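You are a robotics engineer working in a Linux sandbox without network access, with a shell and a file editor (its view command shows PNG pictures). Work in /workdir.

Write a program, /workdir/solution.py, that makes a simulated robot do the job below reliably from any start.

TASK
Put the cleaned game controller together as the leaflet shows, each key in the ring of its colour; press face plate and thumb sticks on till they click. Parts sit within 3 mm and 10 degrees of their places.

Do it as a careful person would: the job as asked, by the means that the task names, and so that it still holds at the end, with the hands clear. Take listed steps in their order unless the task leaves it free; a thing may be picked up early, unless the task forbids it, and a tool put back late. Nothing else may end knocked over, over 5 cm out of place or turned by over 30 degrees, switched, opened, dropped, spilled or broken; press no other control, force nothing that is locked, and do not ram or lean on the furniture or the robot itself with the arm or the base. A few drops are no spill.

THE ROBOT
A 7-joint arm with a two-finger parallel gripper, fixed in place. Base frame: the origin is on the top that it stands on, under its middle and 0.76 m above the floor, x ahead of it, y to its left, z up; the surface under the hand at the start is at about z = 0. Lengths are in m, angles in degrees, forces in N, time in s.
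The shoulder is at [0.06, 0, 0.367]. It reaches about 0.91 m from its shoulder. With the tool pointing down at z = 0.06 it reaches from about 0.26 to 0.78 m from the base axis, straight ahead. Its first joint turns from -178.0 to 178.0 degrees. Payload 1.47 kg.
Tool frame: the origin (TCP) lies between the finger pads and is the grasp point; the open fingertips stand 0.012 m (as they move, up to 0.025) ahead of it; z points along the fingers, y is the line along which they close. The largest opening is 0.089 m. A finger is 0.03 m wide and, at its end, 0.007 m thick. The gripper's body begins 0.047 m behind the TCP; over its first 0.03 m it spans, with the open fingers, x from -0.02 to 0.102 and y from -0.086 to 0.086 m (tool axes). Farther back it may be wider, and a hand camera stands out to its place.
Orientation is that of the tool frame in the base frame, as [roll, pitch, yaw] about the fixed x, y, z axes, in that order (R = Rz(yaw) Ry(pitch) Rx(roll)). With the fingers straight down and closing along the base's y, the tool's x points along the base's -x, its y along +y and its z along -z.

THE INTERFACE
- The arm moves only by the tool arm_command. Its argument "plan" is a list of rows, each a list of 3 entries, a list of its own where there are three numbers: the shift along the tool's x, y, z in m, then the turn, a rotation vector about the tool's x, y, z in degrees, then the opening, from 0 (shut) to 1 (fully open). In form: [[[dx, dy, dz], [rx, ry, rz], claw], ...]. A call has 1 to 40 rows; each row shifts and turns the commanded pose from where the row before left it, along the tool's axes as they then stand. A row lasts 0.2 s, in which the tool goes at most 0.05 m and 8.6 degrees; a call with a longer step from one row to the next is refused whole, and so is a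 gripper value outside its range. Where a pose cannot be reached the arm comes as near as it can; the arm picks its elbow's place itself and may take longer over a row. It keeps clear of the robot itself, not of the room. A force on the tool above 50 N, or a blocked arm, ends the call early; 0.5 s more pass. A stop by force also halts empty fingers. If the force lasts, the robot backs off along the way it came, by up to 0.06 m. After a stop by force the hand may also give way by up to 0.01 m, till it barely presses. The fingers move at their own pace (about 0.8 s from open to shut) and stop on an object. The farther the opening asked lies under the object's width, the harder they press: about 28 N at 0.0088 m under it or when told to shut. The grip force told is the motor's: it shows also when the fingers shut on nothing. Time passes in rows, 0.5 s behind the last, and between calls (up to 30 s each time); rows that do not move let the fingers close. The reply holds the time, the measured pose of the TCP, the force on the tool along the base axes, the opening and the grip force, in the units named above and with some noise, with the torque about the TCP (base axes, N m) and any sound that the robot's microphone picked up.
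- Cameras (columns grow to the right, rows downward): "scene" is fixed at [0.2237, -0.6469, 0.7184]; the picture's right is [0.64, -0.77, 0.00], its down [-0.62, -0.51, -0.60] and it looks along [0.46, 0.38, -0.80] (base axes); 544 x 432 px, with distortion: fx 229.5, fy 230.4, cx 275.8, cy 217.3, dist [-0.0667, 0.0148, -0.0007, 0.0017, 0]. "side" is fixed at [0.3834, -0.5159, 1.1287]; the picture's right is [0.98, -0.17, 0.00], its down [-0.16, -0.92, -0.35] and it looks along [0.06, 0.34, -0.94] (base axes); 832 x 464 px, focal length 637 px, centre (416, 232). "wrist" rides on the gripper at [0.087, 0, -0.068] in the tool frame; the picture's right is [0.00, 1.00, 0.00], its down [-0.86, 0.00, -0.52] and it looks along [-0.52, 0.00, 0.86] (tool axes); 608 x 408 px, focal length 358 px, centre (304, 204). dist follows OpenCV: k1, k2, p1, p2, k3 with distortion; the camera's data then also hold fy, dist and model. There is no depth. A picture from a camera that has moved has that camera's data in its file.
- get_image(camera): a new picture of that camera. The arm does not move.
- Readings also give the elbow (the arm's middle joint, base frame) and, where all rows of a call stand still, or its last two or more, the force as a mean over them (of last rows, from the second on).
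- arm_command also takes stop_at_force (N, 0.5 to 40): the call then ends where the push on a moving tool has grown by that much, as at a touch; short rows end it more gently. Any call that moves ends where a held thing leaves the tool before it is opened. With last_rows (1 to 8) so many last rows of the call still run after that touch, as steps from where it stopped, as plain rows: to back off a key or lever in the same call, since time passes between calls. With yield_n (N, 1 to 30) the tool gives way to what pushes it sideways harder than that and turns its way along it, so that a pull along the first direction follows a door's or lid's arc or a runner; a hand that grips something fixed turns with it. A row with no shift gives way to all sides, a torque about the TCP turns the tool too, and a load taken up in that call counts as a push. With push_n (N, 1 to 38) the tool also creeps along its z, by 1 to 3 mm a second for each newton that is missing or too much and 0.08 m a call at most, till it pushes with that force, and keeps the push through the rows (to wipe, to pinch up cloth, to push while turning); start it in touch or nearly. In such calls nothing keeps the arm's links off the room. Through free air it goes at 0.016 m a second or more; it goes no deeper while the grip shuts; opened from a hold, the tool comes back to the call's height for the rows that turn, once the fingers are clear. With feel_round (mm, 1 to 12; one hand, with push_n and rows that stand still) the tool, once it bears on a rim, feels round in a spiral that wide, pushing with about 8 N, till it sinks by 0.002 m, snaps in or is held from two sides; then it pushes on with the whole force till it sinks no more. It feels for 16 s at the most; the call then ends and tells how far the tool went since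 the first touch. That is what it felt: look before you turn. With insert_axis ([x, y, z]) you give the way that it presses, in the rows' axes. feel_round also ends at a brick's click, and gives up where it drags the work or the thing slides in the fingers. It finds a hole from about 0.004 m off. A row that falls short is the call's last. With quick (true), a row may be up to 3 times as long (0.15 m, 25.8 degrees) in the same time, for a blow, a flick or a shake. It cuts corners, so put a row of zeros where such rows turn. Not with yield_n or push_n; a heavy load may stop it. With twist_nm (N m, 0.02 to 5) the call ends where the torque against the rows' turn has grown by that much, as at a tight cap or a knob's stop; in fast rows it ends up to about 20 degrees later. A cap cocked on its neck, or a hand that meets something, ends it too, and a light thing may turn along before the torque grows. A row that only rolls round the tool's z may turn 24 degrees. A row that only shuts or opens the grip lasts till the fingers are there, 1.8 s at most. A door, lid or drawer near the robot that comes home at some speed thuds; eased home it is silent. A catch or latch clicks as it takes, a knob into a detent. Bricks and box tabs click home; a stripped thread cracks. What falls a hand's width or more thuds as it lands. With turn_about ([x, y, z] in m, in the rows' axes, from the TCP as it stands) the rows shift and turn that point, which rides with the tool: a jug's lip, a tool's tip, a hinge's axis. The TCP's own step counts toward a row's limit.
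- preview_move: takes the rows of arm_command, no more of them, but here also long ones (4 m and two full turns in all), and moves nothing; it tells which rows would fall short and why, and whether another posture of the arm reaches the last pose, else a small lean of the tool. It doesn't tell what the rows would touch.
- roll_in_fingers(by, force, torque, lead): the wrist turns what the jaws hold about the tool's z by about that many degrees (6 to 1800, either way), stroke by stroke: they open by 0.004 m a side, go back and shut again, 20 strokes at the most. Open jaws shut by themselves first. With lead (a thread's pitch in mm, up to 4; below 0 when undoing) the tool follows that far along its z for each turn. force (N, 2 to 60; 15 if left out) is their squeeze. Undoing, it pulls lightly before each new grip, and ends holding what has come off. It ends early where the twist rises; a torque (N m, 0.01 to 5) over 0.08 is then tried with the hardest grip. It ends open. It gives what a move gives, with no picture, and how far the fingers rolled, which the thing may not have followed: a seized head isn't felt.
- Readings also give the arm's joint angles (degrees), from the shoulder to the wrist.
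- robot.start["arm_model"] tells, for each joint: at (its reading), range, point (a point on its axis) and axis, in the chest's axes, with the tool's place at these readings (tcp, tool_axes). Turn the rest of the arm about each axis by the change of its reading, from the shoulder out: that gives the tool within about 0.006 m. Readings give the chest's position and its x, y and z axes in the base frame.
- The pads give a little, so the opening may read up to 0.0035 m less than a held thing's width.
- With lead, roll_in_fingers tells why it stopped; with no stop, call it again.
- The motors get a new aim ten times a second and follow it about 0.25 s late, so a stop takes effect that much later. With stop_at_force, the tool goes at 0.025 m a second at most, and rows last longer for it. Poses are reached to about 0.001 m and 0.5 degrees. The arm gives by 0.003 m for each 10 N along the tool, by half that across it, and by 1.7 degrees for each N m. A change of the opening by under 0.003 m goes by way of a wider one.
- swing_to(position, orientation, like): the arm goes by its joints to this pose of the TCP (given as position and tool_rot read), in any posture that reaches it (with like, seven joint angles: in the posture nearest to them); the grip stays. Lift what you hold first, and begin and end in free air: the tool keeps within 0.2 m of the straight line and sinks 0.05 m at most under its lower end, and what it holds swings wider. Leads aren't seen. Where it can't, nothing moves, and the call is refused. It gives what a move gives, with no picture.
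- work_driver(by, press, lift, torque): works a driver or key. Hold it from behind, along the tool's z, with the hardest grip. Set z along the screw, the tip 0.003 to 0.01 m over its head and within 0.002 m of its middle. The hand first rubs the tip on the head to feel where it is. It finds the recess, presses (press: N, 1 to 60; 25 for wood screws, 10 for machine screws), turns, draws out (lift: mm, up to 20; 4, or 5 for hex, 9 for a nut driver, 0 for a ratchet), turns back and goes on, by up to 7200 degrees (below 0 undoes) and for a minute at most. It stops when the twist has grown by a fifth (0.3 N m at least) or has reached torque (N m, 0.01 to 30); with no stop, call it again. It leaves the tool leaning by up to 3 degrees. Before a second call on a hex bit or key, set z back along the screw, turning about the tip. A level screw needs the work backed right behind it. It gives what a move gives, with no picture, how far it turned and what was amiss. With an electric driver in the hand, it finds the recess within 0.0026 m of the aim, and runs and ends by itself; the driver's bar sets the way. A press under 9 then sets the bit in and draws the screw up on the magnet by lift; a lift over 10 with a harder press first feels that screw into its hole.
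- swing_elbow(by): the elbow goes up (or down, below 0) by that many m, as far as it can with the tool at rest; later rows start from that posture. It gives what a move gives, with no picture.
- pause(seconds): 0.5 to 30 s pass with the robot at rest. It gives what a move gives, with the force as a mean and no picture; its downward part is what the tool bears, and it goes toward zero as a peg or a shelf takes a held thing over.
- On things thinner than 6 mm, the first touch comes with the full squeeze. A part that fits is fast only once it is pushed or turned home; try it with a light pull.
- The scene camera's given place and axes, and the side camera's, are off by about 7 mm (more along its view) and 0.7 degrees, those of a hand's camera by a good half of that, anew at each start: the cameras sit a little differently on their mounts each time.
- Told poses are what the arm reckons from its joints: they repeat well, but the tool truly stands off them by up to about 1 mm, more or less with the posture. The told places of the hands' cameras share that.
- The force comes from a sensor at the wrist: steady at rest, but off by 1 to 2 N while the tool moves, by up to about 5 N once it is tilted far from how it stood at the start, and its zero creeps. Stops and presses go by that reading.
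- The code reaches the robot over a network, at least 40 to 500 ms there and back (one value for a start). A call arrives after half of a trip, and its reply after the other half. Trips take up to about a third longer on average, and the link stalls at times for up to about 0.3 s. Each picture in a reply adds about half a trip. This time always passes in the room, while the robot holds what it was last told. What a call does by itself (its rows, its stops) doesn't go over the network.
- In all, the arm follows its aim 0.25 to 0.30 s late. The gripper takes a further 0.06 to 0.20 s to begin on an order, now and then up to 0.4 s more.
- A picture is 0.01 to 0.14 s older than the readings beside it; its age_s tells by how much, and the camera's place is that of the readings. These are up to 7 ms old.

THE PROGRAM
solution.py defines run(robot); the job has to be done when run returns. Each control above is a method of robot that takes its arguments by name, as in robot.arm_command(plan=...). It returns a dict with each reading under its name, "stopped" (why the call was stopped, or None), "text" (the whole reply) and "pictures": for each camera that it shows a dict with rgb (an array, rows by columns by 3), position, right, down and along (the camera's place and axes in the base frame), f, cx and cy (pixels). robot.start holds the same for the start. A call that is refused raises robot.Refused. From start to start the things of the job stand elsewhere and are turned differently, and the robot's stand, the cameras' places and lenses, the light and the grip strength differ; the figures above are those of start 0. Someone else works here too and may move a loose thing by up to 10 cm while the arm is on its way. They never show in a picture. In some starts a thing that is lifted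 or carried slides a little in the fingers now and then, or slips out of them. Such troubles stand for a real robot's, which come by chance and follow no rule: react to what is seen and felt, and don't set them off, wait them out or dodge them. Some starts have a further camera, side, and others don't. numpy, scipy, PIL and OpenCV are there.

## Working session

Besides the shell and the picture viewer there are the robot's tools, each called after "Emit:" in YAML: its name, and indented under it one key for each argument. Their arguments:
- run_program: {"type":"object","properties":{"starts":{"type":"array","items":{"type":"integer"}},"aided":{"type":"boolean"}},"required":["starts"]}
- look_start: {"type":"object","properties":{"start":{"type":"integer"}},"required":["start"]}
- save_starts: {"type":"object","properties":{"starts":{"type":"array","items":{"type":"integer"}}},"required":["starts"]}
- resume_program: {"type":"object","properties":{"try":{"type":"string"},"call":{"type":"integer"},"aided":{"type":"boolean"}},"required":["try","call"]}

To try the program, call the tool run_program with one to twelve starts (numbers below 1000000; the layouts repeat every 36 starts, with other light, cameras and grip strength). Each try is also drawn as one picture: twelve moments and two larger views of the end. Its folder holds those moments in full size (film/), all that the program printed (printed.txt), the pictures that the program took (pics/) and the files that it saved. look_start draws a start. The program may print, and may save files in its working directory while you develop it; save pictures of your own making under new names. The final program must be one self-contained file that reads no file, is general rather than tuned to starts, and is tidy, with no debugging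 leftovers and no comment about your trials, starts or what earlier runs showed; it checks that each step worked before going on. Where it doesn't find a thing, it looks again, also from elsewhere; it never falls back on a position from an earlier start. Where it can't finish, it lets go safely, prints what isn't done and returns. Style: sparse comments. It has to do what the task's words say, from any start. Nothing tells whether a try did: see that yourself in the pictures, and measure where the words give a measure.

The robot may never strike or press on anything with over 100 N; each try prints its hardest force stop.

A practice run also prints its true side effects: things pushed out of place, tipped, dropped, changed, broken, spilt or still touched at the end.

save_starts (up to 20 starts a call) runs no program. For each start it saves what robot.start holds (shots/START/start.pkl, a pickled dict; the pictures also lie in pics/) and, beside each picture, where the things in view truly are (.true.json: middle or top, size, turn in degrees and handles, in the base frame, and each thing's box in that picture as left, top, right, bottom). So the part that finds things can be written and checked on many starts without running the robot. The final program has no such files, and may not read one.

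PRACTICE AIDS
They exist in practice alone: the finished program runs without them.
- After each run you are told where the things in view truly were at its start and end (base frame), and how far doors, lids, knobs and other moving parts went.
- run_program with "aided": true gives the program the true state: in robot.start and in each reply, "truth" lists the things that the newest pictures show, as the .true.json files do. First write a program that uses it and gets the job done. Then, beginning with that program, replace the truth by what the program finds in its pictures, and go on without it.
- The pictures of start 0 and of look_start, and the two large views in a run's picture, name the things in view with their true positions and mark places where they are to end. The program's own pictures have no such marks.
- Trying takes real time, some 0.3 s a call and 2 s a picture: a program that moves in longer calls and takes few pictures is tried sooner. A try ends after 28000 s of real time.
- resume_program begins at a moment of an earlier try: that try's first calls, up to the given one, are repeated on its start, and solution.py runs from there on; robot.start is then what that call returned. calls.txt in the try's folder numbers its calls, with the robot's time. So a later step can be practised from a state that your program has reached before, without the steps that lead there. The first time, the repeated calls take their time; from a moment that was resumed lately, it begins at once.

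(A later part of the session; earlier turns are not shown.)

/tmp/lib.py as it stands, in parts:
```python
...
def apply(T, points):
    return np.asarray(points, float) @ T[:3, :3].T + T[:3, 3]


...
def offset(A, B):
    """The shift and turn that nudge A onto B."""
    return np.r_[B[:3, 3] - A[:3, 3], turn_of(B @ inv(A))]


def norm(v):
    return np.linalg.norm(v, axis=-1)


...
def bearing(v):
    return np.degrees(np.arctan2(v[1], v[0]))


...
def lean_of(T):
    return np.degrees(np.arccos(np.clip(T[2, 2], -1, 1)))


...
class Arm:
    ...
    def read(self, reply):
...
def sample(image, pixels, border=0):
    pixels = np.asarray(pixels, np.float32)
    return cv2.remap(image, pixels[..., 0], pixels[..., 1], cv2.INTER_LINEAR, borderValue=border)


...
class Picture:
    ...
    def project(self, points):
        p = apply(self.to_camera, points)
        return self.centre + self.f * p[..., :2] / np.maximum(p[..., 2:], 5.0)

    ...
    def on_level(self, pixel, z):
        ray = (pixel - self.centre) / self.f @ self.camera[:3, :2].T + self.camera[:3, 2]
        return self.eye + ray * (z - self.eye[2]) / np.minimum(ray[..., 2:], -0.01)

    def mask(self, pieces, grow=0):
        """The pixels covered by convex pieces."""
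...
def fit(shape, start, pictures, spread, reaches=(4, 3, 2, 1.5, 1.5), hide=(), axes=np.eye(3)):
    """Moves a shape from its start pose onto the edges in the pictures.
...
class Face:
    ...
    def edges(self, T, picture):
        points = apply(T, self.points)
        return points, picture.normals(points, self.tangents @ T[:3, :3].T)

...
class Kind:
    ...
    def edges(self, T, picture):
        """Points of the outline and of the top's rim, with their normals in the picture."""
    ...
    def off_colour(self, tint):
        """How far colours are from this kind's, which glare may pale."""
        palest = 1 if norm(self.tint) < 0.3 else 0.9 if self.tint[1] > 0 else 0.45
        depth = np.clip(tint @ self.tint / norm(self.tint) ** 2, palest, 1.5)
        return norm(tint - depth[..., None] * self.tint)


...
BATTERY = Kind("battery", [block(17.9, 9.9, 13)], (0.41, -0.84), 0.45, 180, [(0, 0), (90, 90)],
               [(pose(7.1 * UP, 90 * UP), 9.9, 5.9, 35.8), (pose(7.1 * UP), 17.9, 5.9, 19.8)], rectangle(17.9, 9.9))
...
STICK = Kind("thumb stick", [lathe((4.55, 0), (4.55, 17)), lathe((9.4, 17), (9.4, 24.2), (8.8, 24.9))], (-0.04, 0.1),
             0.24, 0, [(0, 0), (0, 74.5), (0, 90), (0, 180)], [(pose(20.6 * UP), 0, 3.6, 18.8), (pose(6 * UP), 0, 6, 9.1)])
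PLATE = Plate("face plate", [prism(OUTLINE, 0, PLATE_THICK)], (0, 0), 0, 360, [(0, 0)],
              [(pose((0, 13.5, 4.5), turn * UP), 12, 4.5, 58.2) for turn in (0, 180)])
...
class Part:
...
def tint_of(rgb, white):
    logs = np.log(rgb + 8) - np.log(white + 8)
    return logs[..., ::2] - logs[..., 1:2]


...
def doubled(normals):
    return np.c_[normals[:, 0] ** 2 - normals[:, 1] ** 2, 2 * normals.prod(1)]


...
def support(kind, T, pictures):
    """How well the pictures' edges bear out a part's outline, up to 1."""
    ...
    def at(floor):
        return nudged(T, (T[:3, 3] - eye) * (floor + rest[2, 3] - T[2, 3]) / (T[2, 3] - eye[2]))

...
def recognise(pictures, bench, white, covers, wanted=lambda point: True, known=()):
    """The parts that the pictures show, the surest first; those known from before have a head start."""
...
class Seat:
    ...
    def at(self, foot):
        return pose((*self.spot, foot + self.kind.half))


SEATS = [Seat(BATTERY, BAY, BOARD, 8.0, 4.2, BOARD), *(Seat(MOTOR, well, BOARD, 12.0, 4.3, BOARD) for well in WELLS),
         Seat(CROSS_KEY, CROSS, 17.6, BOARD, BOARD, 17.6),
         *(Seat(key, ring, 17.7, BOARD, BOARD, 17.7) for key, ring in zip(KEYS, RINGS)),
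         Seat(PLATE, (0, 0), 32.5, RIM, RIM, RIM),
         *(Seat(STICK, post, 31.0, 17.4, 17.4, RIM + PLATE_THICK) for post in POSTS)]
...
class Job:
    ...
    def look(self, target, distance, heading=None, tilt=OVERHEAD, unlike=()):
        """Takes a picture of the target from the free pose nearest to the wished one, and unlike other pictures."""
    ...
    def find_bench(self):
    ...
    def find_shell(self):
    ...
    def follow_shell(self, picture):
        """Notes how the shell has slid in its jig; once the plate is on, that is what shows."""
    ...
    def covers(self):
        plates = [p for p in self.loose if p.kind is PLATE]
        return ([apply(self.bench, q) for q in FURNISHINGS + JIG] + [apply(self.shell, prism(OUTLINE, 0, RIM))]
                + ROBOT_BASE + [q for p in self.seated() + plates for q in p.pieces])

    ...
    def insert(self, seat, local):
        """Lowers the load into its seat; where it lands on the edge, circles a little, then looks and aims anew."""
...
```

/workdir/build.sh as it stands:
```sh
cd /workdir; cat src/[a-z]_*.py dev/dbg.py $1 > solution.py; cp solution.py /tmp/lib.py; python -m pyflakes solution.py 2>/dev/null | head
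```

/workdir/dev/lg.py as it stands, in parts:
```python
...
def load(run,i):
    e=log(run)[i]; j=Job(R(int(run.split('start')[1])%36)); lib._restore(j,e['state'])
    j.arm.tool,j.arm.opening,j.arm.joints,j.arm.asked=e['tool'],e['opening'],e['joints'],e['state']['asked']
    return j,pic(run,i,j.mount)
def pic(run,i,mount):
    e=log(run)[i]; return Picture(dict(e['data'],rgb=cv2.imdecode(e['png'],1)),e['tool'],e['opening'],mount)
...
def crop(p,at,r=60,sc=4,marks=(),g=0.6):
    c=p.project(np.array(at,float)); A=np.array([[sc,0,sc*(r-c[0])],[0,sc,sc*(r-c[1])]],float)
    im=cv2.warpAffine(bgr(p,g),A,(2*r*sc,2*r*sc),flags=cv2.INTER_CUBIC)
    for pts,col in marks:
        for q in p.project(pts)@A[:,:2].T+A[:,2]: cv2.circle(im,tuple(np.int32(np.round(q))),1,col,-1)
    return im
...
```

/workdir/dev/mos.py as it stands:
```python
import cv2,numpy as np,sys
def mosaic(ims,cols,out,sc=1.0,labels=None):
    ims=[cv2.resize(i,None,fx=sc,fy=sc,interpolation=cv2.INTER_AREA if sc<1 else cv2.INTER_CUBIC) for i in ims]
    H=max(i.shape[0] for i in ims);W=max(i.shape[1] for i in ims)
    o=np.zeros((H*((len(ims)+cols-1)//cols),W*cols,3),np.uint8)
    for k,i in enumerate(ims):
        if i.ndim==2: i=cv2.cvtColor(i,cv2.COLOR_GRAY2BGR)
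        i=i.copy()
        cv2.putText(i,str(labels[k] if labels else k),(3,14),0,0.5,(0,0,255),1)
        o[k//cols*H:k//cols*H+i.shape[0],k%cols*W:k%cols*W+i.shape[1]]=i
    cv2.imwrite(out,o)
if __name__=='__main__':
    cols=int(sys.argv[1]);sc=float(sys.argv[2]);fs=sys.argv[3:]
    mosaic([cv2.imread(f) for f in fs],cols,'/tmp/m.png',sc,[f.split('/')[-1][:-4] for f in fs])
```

```bash
cd /workdir; ls pics | head -50; ls runs/019_start0 runs/019_start0/film; python - <<'E'
import json
d=json.load(open('shots/0/pics/000_side.true.json'))
print(d.keys())
for t in d['things'][13:]: print(t)
E
cat runs/020_start28/notes.txt | head -120
```

```text
runs/019_start0:
calls.txt
film
film.png
log.pkl
notes.txt
pics
printed.txt
solution.py

runs/019_start0/film:
00_0s.png
01_25s.png
02_49s.png
03_78s.png
04_102s.png
05_143s.png
06_177s.png
07_222s.png
08_286s.png
09_383s.png
10_449s.png
11_547s.png
dict_keys(['time_s', 'things'])
{'name': 'kitchen scale tare button', 'centre': [0.675, -0.11, 0.019], 'handles': [[0.675, -0.11, 0.021]], 'moves': 'slides', 'axis': [0.0, 0.0, -1.0], 'now': -0.0, 'shut_open': [0.0, 0.002]}
{'name': 'measuring jug', 'centre': [0.516, 0.163, 0.073], 'size': [0.173, 0.12, 0.145], 'yaw': -35.0, 'tilt': 0, 'foot_top_z': [0.0, 0.145], 'handles': [[0.582, 0.117, 0.08]], 'box': [447, 52, 470, 118]}
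{'name': 'kitchen scale', 'centre': [0.697, -0.01, 0.009], 'size': [0.17, 0.22, 0.018], 'yaw': -45.0, 'tilt': 0, 'foot_top_z': [0.0, 0.018], 'box': [469, 109, 595, 218]}
  26 p7 plate [-128.7 128.5  4.9  -0.1  -0.0  -0.1] 0.99
  78 p13 found battery [278.7 -68.7  4.0] 14.28 0.75
  78 p13 restage battery 14.28 0.00 [ 0.0 0.0 23.0] 5.53
  94 p14 hover [0.6 0.5 0.1] 0.93 0.85
 101 p14 gripped 36.00 [-0.2 0.4 -0.5]
 128 p16 found battery [ -0.1 -68.0  5.6] 0.01 0.85
 128 p16 hold [-2.0 0.0 28.0] 0.00 35.80 10.21
 135 p17 hover [ 0.0 -0.2 0.1] 0.81 0.85
 140 p17 gripped 36.00 [ 0.6 -0.3 -0.1]
 146 p17 TROUBLE the held thing left the tool; the commanded pose is now the measured one
 166 p20 found battery [-29.4 -63.1  6.1] 0.05 0.84
 166 p20 hold [-2.0 0.0 28.0] 0.00 35.80 10.21
 175 p21 hover [-0.1 0.0 0.0] 0.88 0.89
 180 p21 gripped 36.00 [ 0.1 -0.0 -0.0]
 184 p22 shell [ 0.3 0.4 0.0 -0.1] 0.93
 184 p22 in hand [ 0.3 -0.6 4.1] 0.78
 188 p22 down [ 0.3 -0.4] 11.59 8.50
 191 p22 circled [ 0.1 -0.4] 4.49
 198 p23 shell [ 0.2 1.0 0.0 -0.6] 0.95
 198 p23 sits battery [-0.1 -0.7 -0.1] 0.92 0.89
 202 p25 found motor [135.1  6.6  6.3] 0.06 0.66
 202 p25 hold [-0.0 0.0 26.3] 0.00 16 25.88
 220 p26 hover [ 0.1 0.1 -0.0] 0.83 0.64
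 225 p26 gripped 16.00 [-0.2 0.2 -0.3]
 231 p27 shell [ 0.4 1.0 0.1 -0.5] 0.92
 231 p27 in hand [ 0.0 -0.3 0.1] 0.96
 236 p27 down [0.2 0.1] 10.74 12.50
 242 p28 shell [ 0.4 0.7 0.1 -0.5] 0.93
 242 p28 sits motor [0.4 0.5 0.0] 0.68 0.63
 251 p30 found motor [-148.6 -76.7  6.4] 0.01 0.59
 251 p30 hold [-0.0 0.0 26.3] 0.00 16 25.88
 271 p31 hover [-0.8 -1.0 0.0] 0.75 0.55
 277 p31 gripped 16.00 [-0.1 0.5 -0.5]
 286 p32 shell [ 0.4 0.5 -0.1 -0.5] 0.90
 286 p32 in hand [ 1.1 -0.1 0.1] 0.93
 290 p32 down [ 0.3 -0.0] 10.86 12.50
 296 p33 shell [ 0.6 0.8 0.1 -0.5] 0.89
 296 p33 sits motor [0.5 0.3 0.0] 0.77 0.72
 304 p35 found cross key [250.9 85.3  9.6] 0.09 0.63
 304 p35 hold [-5.8 0.0 28.7] -16.00 25 8.39
 312 p36 hover [-0.1 0.5 -0.3] 0.86 0.65
 318 p36 gripped 25.60 [ 0.2 -0.3 -0.1]
 326 p37 shell [ 0.6 0.7 0.0 -0.5] 0.92
 326 p37 in hand [-0.5 0.0 0.9] 0.82
 332 p37 down [-0.0 -0.4] 11.54 14.10
 338 p38 shell [ 0.3 0.8 0.2 -0.5] 0.94
 338 p38 sits cross key [0.7 0.3 0.3] 0.65 0.43
 344 p40 found blue key [ 187.1 -102.6  10.6] 0.01 0.65
 344 p40 hold [-0.0 0.0 22.2] 0.00 10.80 7.41
 362 p41 hover [-0.3 -0.1 -0.0] 0.80 0.67
 368 p41 gripped 10.80 [ 0.5 0.3 -1.0]
 373 p42 shell [ 0.4 0.6 -0.0 -0.5] 0.93
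 373 p42 in hand [-0.3 -0.2 1.8] 0.83
 378 p42 down [ 0.3 -0.3] 12.55 14.20
 385 p43 shell [ 0.5 0.6 -0.2 -0.6] 0.94
 385 p43 sits blue key [ 0.1 0.4 -0.0] 0.78 0.59
 396 p45 found red key [116.2 197.9  4.8] 0.03 0.79
 396 p45 hold [-10.8  0.0 26.2] -16.00 10.80 16.76
 405 p46 hover [ 0.3 -0.1 -0.0] 0.47 0.02
 405 p46 TROUBLE the red key is no longer where it was seen
 510 p57 TROUBLE no red key is in sight
 612 p68 TROUBLE no red key is in sight
 710 p79 TROUBLE no red key is in sight
 810 p90 TROUBLE no red key is in sight
 909 p101 TROUBLE no red key is in sight
```

View /workdir/start0/pics/000_side.png

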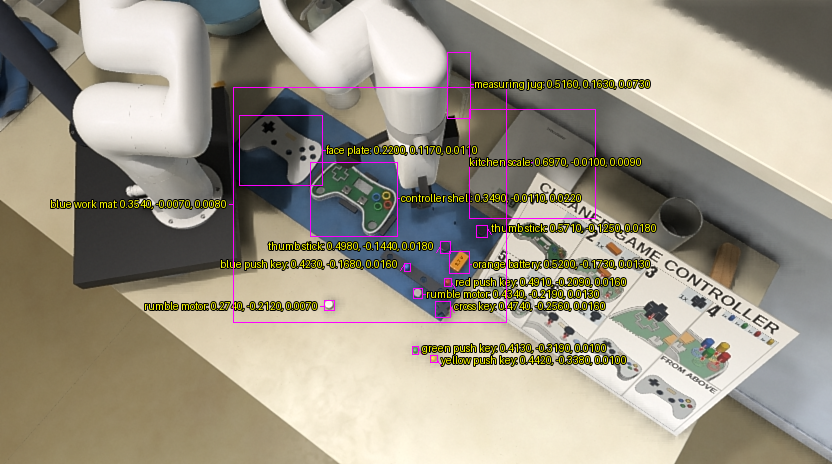

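```bash
cd /workdir; for r in 003_start2 004_start2 005_start2 006_start35; do echo $r; ls runs/$r runs/$r/pics | tr '\n' ' ' | head -c 900; echo; done; ls /tmp/*.png | head -80; cat dev/x1.py
```

```text
003_start2
runs/003_start2: calls.txt film film.png pics printed.txt solution.py  runs/003_start2/pics: 000_scene.json 000_scene.png 000_side.json 000_side.png 000_wrist.json 000_wrist.png 003_wrist.json 003_wrist.png 
004_start2
runs/004_start2: calls.txt film film.png log.pkl pics printed.txt solution.py  runs/004_start2/pics: 000_scene.json 000_scene.png 000_side.json 000_side.png 000_wrist.json 000_wrist.png 003_wrist.json 003_wrist.png 005_wrist.json 005_wrist.png 008_wrist.json 008_wrist.png 010_wrist.json 010_wrist.png 013_wrist.json 013_wrist.png 015_wrist.json 015_wrist.png 017_wrist.json 017_wrist.png 020_wrist.json 020_wrist.png 022_wrist.json 022_wrist.png 025_wrist.json 025_wrist.png 027_wrist.json 027_wrist.png 029_wrist.json 029_wrist.png 
005_start2
runs/005_start2: calls.txt film film.png log.pkl pics printed.txt solution.py  runs/005_start2/pics: 000_scene.json 000_scene.png 000_side.json 000_side.png 000_wrist.json 000_wrist.png 003_wrist.json 003_wrist.png 005_wrist.json 005_wrist.png 008_wrist.json 008_wrist.png 010_wrist.json 010_wrist.png 012_wrist.json 012_wrist.png 015_wrist.json 015_wrist.png 017_wrist.json 017_wrist.png 051_scene.json 051_scene.png 053_scene.json 053_scene.png 055_scene.json 055_scene.png 057_scene.json 057_scene.png 059_scene.json 059_scene.png 061_scene.json 061_scene.png 067_wrist.json 067_wrist.png 072_wrist.json 072_wrist.png 076_wrist.json 076_wrist.png 081_wrist.json 081_wrist.png 086_wrist.json 086_wrist.png 091_wrist.json 091_wrist.png 095_wrist.json 095_wrist.png 
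006_start35
runs/006_start35: calls.txt film film.png log.pkl pics printed.txt solution.py  runs/006_start35/pics: 000_scene.json 000_scene.png 000_side.json 000_side.png 000_wrist.json 000_wrist.png 029_side.json 029_side.png 034_side.json 034_side.png 039_side.json 039_side.png 
/tmp/a.png
/tmp/m.png
/tmp/m2.png
/tmp/m3.png
/tmp/m4.png
/tmp/mos_scene0.png
/tmp/mos_scene1.png
/tmp/mos_scene2.png
/tmp/mos_side0.png
/tmp/mos_side1.png
/tmp/mos_side2.png
/tmp/mos_wrist0.png
/tmp/mos_wrist1.png
/tmp/mos_wrist2.png
/tmp/v0.png
/tmp/v1.png
/tmp/v2.png
/tmp/v3.png
/tmp/v4.png
/tmp/v5.png
/tmp/v6.png
/tmp/v7.png
/tmp/v8.png

import pickle,time,traceback
def run(robot):
    np.set_printoptions(suppress=True,linewidth=200)
    job = Job(robot)
    job.find_bench(); job.find_shell(); job.calibrate(); job.find_plate()
    for spot in SURVEY: job.survey(spot)
    print([(p.kind.name,apply(inv(job.bench),p.centre).round().tolist(),round(p.share,2)) for p in job.loose])
    pickle.dump({k:v for k,v in job.__dict__.items() if k in ('mount','shell','white')},open('state.pkl','wb'))
    for seat in SEATS[:8]:
        t=time.process_time()
        try: job.place(seat)
        except Trouble as e:
            print('TROUBLE',e); job.arm.grip(job.arm.opening+8); job.arm.straight(job.above(job.arm.tool),10)
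        print('cpu',round(time.process_time()-t,1),'time',job.arm.reply['time'])
    job.look(apply(job.shell,(0,0,18)),170)
    job.look(apply(job.shell,(0,0,18)),170,tilt=0)
```

```bash
cd /workdir; python - <<'E'
import sys; sys.path.insert(0,'dev')
from mos import mosaic
import cv2,glob
fs=sorted(glob.glob('runs/004_start2/pics/*wrist.png'))
mosaic([cv2.imread(f) for f in fs],4,'/tmp/m.png',0.6,[f[-13:] for f in fs])
E
```

```text
(no output)
```

View /tmp/m.png

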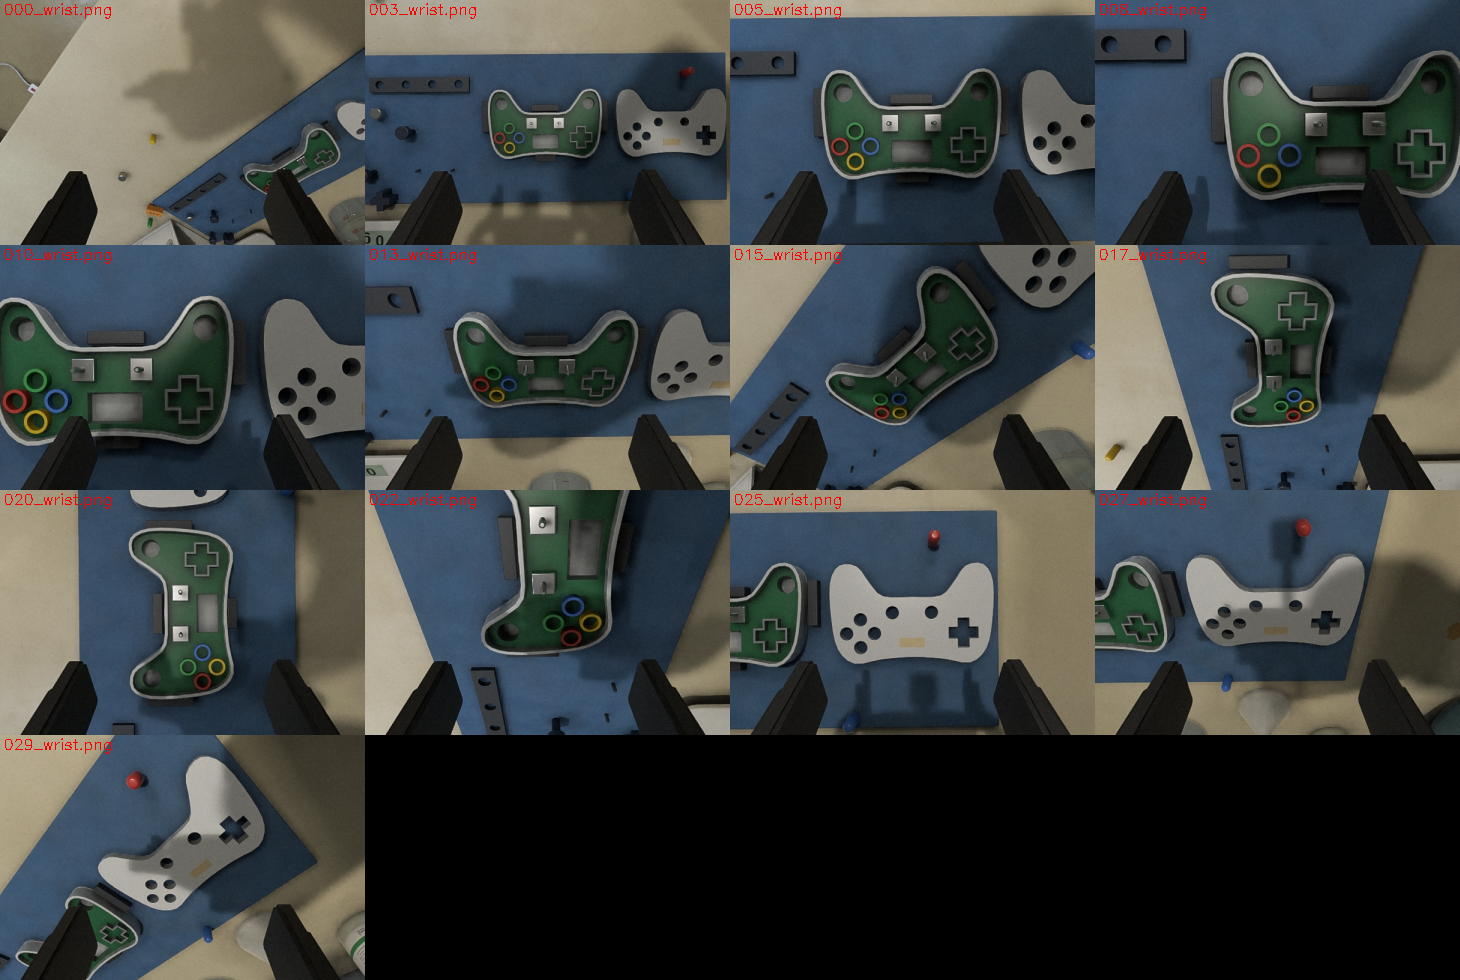

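```bash
cd /workdir; python - <<'E'
import sys; sys.path.insert(0,'dev')
from mos import mosaic
import cv2,glob
fs=['runs/003_start2/pics/003_wrist.png']+sorted(glob.glob('runs/005_start2/pics/0[01]*wrist.png'))[1:]
mosaic([cv2.imread(f) for f in fs],3,'/tmp/m.png',0.7,[f[-13:] for f in fs])
E
```

```text
(no output)
```

View /tmp/m.png

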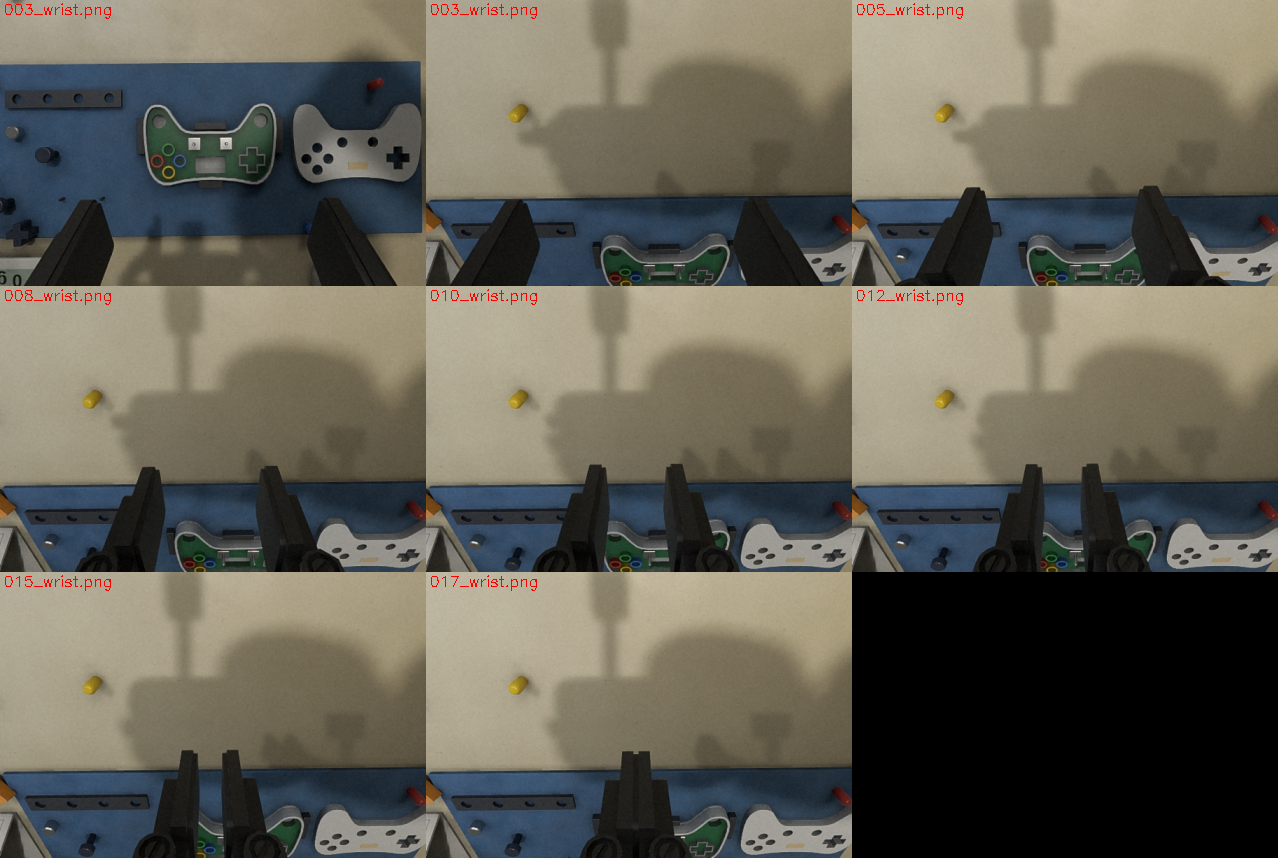

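```bash
cd /workdir; cat > dev/leaf.py <<'E'

def _run(robot):
    job=Job(robot); job.find_bench(); job.find_shell()
    h=bearing(job.bench[:3,0])
    for x,z in ((350,170),(440,170),(400,70),(520,100)):
        try: job.look(apply(job.bench,(x,-35+0.57*z-25,z)),190,h-90,-20)
        except Trouble as t: print(t)
E
sh build.sh dev/leaf.py
```

```text
(no output)
```

Emit:
run_program:
  starts: [2]

```text
start 2: the program ran to its end; ended at 15 s after 8 calls; force stops 0; side effects: none; picture: runs/027_start2/film.png
truly, at the start (base frame, m): rumble motor middle [0.648, -0.264, 0.013], turned 56.0 degrees; rumble motor middle [0.528, -0.397, 0.007], turned -167.0 degrees; orange battery middle [0.628, -0.341, 0.01], turned 76.0 degrees; yellow push key middle [0.437, -0.33, 0.01], turned 6.0 degrees; red push key middle [0.296, 0.011, 0.016], turned 179.0 degrees; green push key middle [0.671, -0.355, 0.01], turned -142.0 degrees; blue push key middle [0.479, 0.078, 0.016], turned 1.0 degrees; cross key middle [0.728, -0.17, 0.016], turned -133.0 degrees; face plate middle [0.362, 0.046, 0.011], turned -45.0 degrees; thumb stick middle [0.636, -0.213, 0.018], turned 167.0 degrees; thumb stick middle [0.717, -0.211, 0.018], turned -44.0 degrees; controller shell middle [0.491, -0.082, 0.022], turned -45.0 degrees; blue work mat middle [0.495, -0.078, 0.008], turned -45.0 degrees
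truly, at the end (base frame, m): rumble motor middle [0.648, -0.264, 0.013], turned 56.0 degrees; rumble motor middle [0.528, -0.397, 0.007], turned -167.0 degrees; orange battery middle [0.628, -0.341, 0.01], turned 76.0 degrees; yellow push key middle [0.437, -0.33, 0.01], turned 6.0 degrees; red push key middle [0.296, 0.011, 0.016], turned 179.0 degrees; green push key middle [0.671, -0.355, 0.01], turned -142.0 degrees; blue push key middle [0.479, 0.078, 0.016], turned 1.0 degrees; cross key middle [0.728, -0.17, 0.016], turned -133.0 degrees; face plate middle [0.362, 0.046, 0.011], turned -45.0 degrees; thumb stick middle [0.636, -0.213, 0.018], turned 167.0 degrees; thumb stick middle [0.717, -0.211, 0.018], turned -44.0 degrees; controller leaflet middle [0.884, -0.389, 0.133], turned -45.0 degrees; kitchen scale tare button middle [0.816, -0.181, 0.019], slid to -0.0 (shut 0.0, open 0.002); right bench drawer middle [0.592, -0.454, -0.127], slid to 0.0 (shut 0.0, open 0.31); kitchen scale middle [0.838, -0.081, 0.009], turned -45.0 degrees; controller shell middle [0.491, -0.082, 0.022], turned -45.0 degrees
truly, parts that move: kitchen scale tare button slides from 0 (shut) to 2 (open) mm: -0 at the start, -0 to -0 on the way, -0 at the end; right bench drawer slides from 0 (shut) to 310 (open) mm: 0 at the start, 0 to 0 on the way, 0 at the end
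no free pose for the hand
no free pose for the hand
filled 0 clicks 0 cpu 3
```

```bash
cd /workdir; python dev/lg.py 2 1.3 027_start2:1,2
```

```text
(no output)
```

View /tmp/m.png

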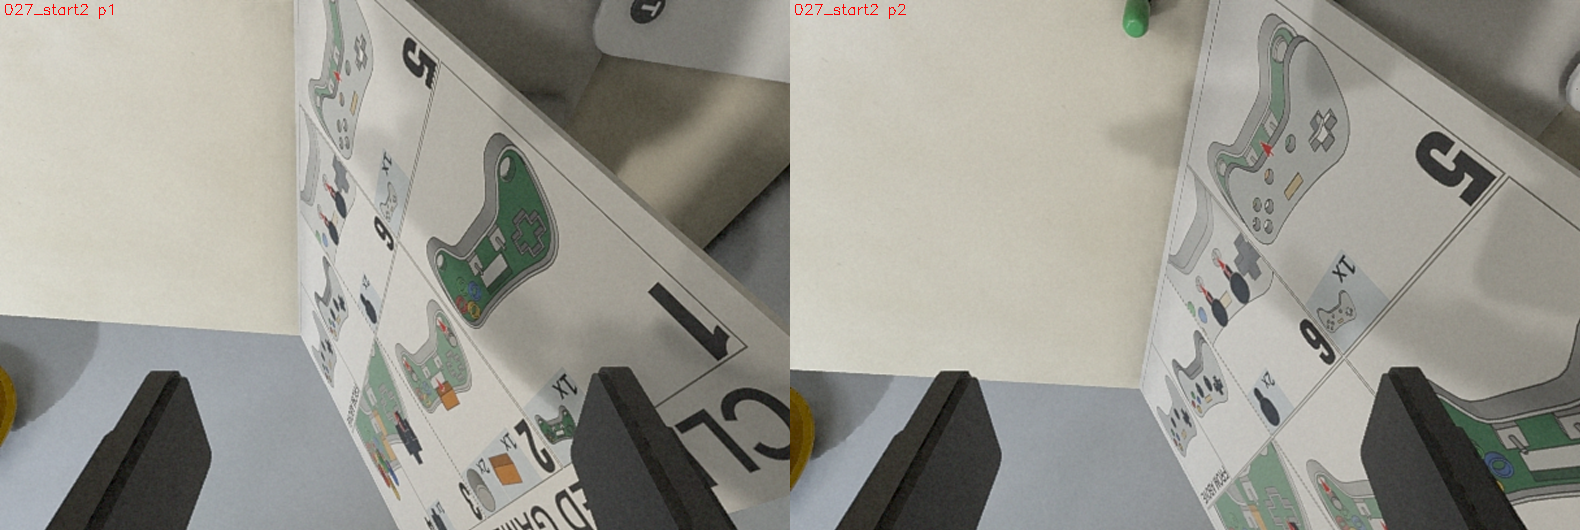

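```bash
cd /workdir; cat > dev/t_print.py <<'E'
from lg import *
import re
ims,ls=[],[]
def ink(T,p):
    x,y=np.meshgrid(np.arange(-15,15.1,0.5),np.arange(-7,7.1,0.5))
    face=sample(p.rgb,p.project(apply(T,np.dstack([x,y,0*x+6.5]))))[...,0]
    return 1-np.percentile(face,4)/np.median(face),face
for run in sorted(glob.glob('/workdir/runs/0[12]*/notes.txt')):
    r=run.split('/')[-2]
    for l in open(run):
        m=re.match(r' *\d+ p(\d+) found battery',l)
        if m:
            i=int(m[1])
            try: j,_=load(r,i+1)
            except Exception as e: print(r,'x',e); continue
            for k in (i-1,i):
                p=pic(r,k,j.mount); j0,_=load(r,k)
                if k==i-1: ps=[p]
                else: ps.append(p)
            c=ps[0].on_level(ps[0].centre,12)
            f=[q for q in recognise(ps,j.bench,j.white,j.covers(),lambda q:norm((q-c)[:2])<40) if q.kind is BATTERY]
            if not f: continue
            v=[ink(f[0].pose,p)[0] for p in ps]
            print(r,i,'lean %.0f'%lean_of(f[0].pose),np.round(np.array(v)*100))
            ims.append(crop(ps[0],f[0].centre,60,2)); ls.append(f'{r} {v[0]:.2f}')
mosaic(ims,6,'/tmp/m.png',1,ls)
E
sh build.sh; cd dev; python t_print.py
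```

```text
019_start0 13 lean 0 [72. 69.]
020_start10 13 lean 0 [74. 60.]
020_start12 13 lean 0 [62. 19.]
020_start14 13 lean 0 [37. 37.]
020_start2 13 lean 14 [54. 45.]
020_start2 16 lean 0 [62. 31.]
020_start24 13 lean 0 [42. 42.]
020_start24 16 lean 0 [39. 43.]
020_start28 13 lean 14 [74. 61.]
020_start28 16 lean 0 [72. 66.]
020_start28 20 lean 0 [ 4. 10.]
```

View /tmp/m.png

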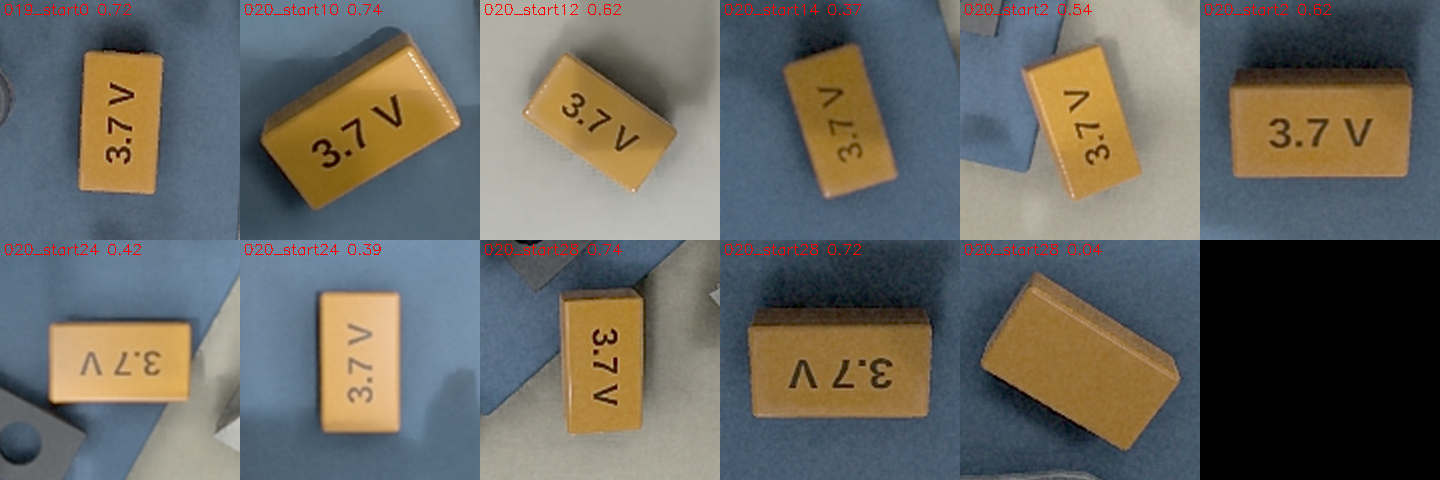

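```bash
cd /workdir; cat > dev/t_sits.py <<'E'
from lg import *
import re,collections
S=collections.defaultdict(list)
def colour_share(kind,T,p,white):
    inside=p.mask([apply(T,q) for q in kind.pieces])
    inside=cv2.erode(np.uint8(inside),np.ones((3,3)))>0
    c=cv2.blur(p.rgb,(3,3))[inside&~p.fingers]
    return np.mean(kind.off_colour(tint_of(c,white))<0.21)
for run in sorted(glob.glob('/workdir/runs/0[12]*/notes.txt')):
    r=run.split('/')[-2]
    if r[:3] not in('019','020'): continue
    ii=[int(m[1]) for m in (re.match(r' *\d+ p(\d+) sits',l) for l in open(run)) if m]
    for i in [2,3,4,5]+ii:
        j,p=load(r,i)
        if j.white is None:
            j2,_=load(r,9); j.mount,j.shell,j.bench,j.white=j2.mount,j2.shell,j2.bench,j2.white; p=pic(r,i,j.mount)
        lib.note=lambda *a:None
        j.follow_shell(p)
        closed=SEATS[8] in j.filled
        for s in SEATS:
            if s.kind is PLATE or (s.kind is STICK and not closed): continue
            home=j.shell@s.at(s.home)
            if norm(p.project(home[:3,3])-p.centre)>90: continue
            if closed and s.kind is not STICK: continue
            seen,share=fit(s.showing,home,[p],(1,1,0.1,0.1,0.1,2),(3,2,1.5,1.5))
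            S[s.kind.name,s in j.filled].append((support(s.showing,seen,[p]),colour_share(s.showing,seen,p,j.white),norm(offset(home,seen)[:3])))
np.set_printoptions(precision=2)
for k in sorted(S):
    a=np.array(S[k]); print(k,len(a),'support',np.percentile(a[:,0],[0,50,100]),'colour',np.percentile(a[:,1],[0,50,100]),'err',a[:,2].max().round(1))
E
cd dev; python t_sits.py
```

```text
('battery', False) 28 support [0.36 0.48 0.7 ] colour [0. 0. 0.] err 1.7
('battery', True) 11 support [0.7  0.86 0.92] colour [0.78 1.   1.  ] err 1.2
('blue key', False) 14 support [0.35 0.44 0.52] colour [0.29 0.33 0.39] err 0.4
('blue key', True) 18 support [0.47 0.54 0.62] colour [0.88 0.98 1.  ] err 1.0
('cross key', False) 1 support [0.24 0.24 0.24] colour [0.33 0.33 0.33] err 0.8
('cross key', True) 7 support [0.43 0.48 0.55] colour [0.94 0.97 0.99] err 0.9
('green key', False) 23 support [0.22 0.38 0.51] colour [0.62 1.   1.  ] err 0.4
('green key', True) 4 support [0.51 0.56 0.58] colour [1. 1. 1.] err 0.8
('motor', False) 1 support [0.42 0.42 0.42] colour [0.48 0.48 0.48] err 1.1
('motor', True) 21 support [0.56 0.69 0.81] colour [0.8  0.9  0.97] err 0.8
('red key', False) 6 support [0.28 0.43 0.5 ] colour [0.3  0.38 0.44] err 0.4
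('red key', True) 12 support [0.48 0.53 0.73] colour [0.74 1.   1.  ] err 1.0
('thumb stick', False) 11 support [0.01 0.16 0.18] colour [1. 1. 1.] err 1.0
('thumb stick', True) 9 support [0.63 0.71 0.79] colour [1. 1. 1.] err 0.6
('yellow key', False) 10 support [0.36 0.46 0.53] colour [0.44 0.46 0.5 ] err 0.4
('yellow key', True) 8 support [0.45 0.51 0.57] colour [0.99 1.   1.  ] err 0.8
```

```bash
cd /workdir/dev; python - <<'E'
s=open('t_sits.py').read()
s=s.replace("for run in sorted","""def upper(s,T,p,z0):
    pts,n=s.showing.edges(T,p); k=pts[:,2]>z0+2; pts,n=pts[k],n[k]
    return (sample(p.field,p.project(pts)[None])[0]*doubled(n)).sum(1).mean()
def inner(kind,T,p):
    inside=p.mask([apply(T,q) for q in kind.pieces])
    inside=cv2.erode(np.uint8(inside),np.ones((7,7)))>0
    return norm(p.field)[inside].mean()
for run in sorted""",1)
s=s.replace("norm(offset(home,seen)[:3])))","norm(offset(home,seen)[:3]),upper(s,seen,p,apply(seen,np.vstack(s.showing.pieces))[:,2].min()),inner(s.showing,seen,p)))")
s=s.replace("'err',a[:,2].max().round(1)","'upper',np.percentile(a[:,3],[0,50,100]),'inner',np.percentile(a[:,4],[0,50,100])").replace("'support',np.percentile(a[:,0],[0,50,100]),'colour',np.percentile(a[:,1],[0,50,100]),","")
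open('t_sits.py','w').write(s)
E
python t_sits.py
```

```text
('battery', False) 28 upper [0.32 0.4  0.72] inner [0.16 0.23 0.29]
('battery', True) 11 upper [0.85 0.88 0.92] inner [0.24 0.28 0.32]
('blue key', False) 14 upper [0.   0.13 0.25] inner [0.35 0.43 0.51]
('blue key', True) 18 upper [0.5  0.72 0.81] inner [0.13 0.21 0.3 ]
('cross key', False) 1 upper [0.14 0.14 0.14] inner [0.41 0.41 0.41]
('cross key', True) 7 upper [0.46 0.52 0.57] inner [0.22 0.28 0.38]
('green key', False) 23 upper [-0.15  0.07  0.28] inner [0.27 0.39 0.51]
('green key', True) 4 upper [0.77 0.8  0.82] inner [0.13 0.16 0.19]
('motor', False) 1 upper [0.29 0.29 0.29] inner [0.4 0.4 0.4]
('motor', True) 21 upper [0.63 0.72 0.84] inner [0.15 0.24 0.28]
('red key', False) 6 upper [-0.11  0.11  0.21] inner [0.39 0.43 0.53]
('red key', True) 12 upper [0.67 0.75 0.83] inner [0.16 0.22 0.27]
('thumb stick', False) 11 upper [-0.    0.16  0.18] inner [0.24 0.27 0.29]
('thumb stick', True) 9 upper [0.63 0.71 0.79] inner [0.19 0.29 0.3 ]
('yellow key', False) 10 upper [0.01 0.16 0.3 ] inner [0.39 0.42 0.46]
('yellow key', True) 8 upper [0.67 0.74 0.8 ] inner [0.18 0.24 0.27]
```

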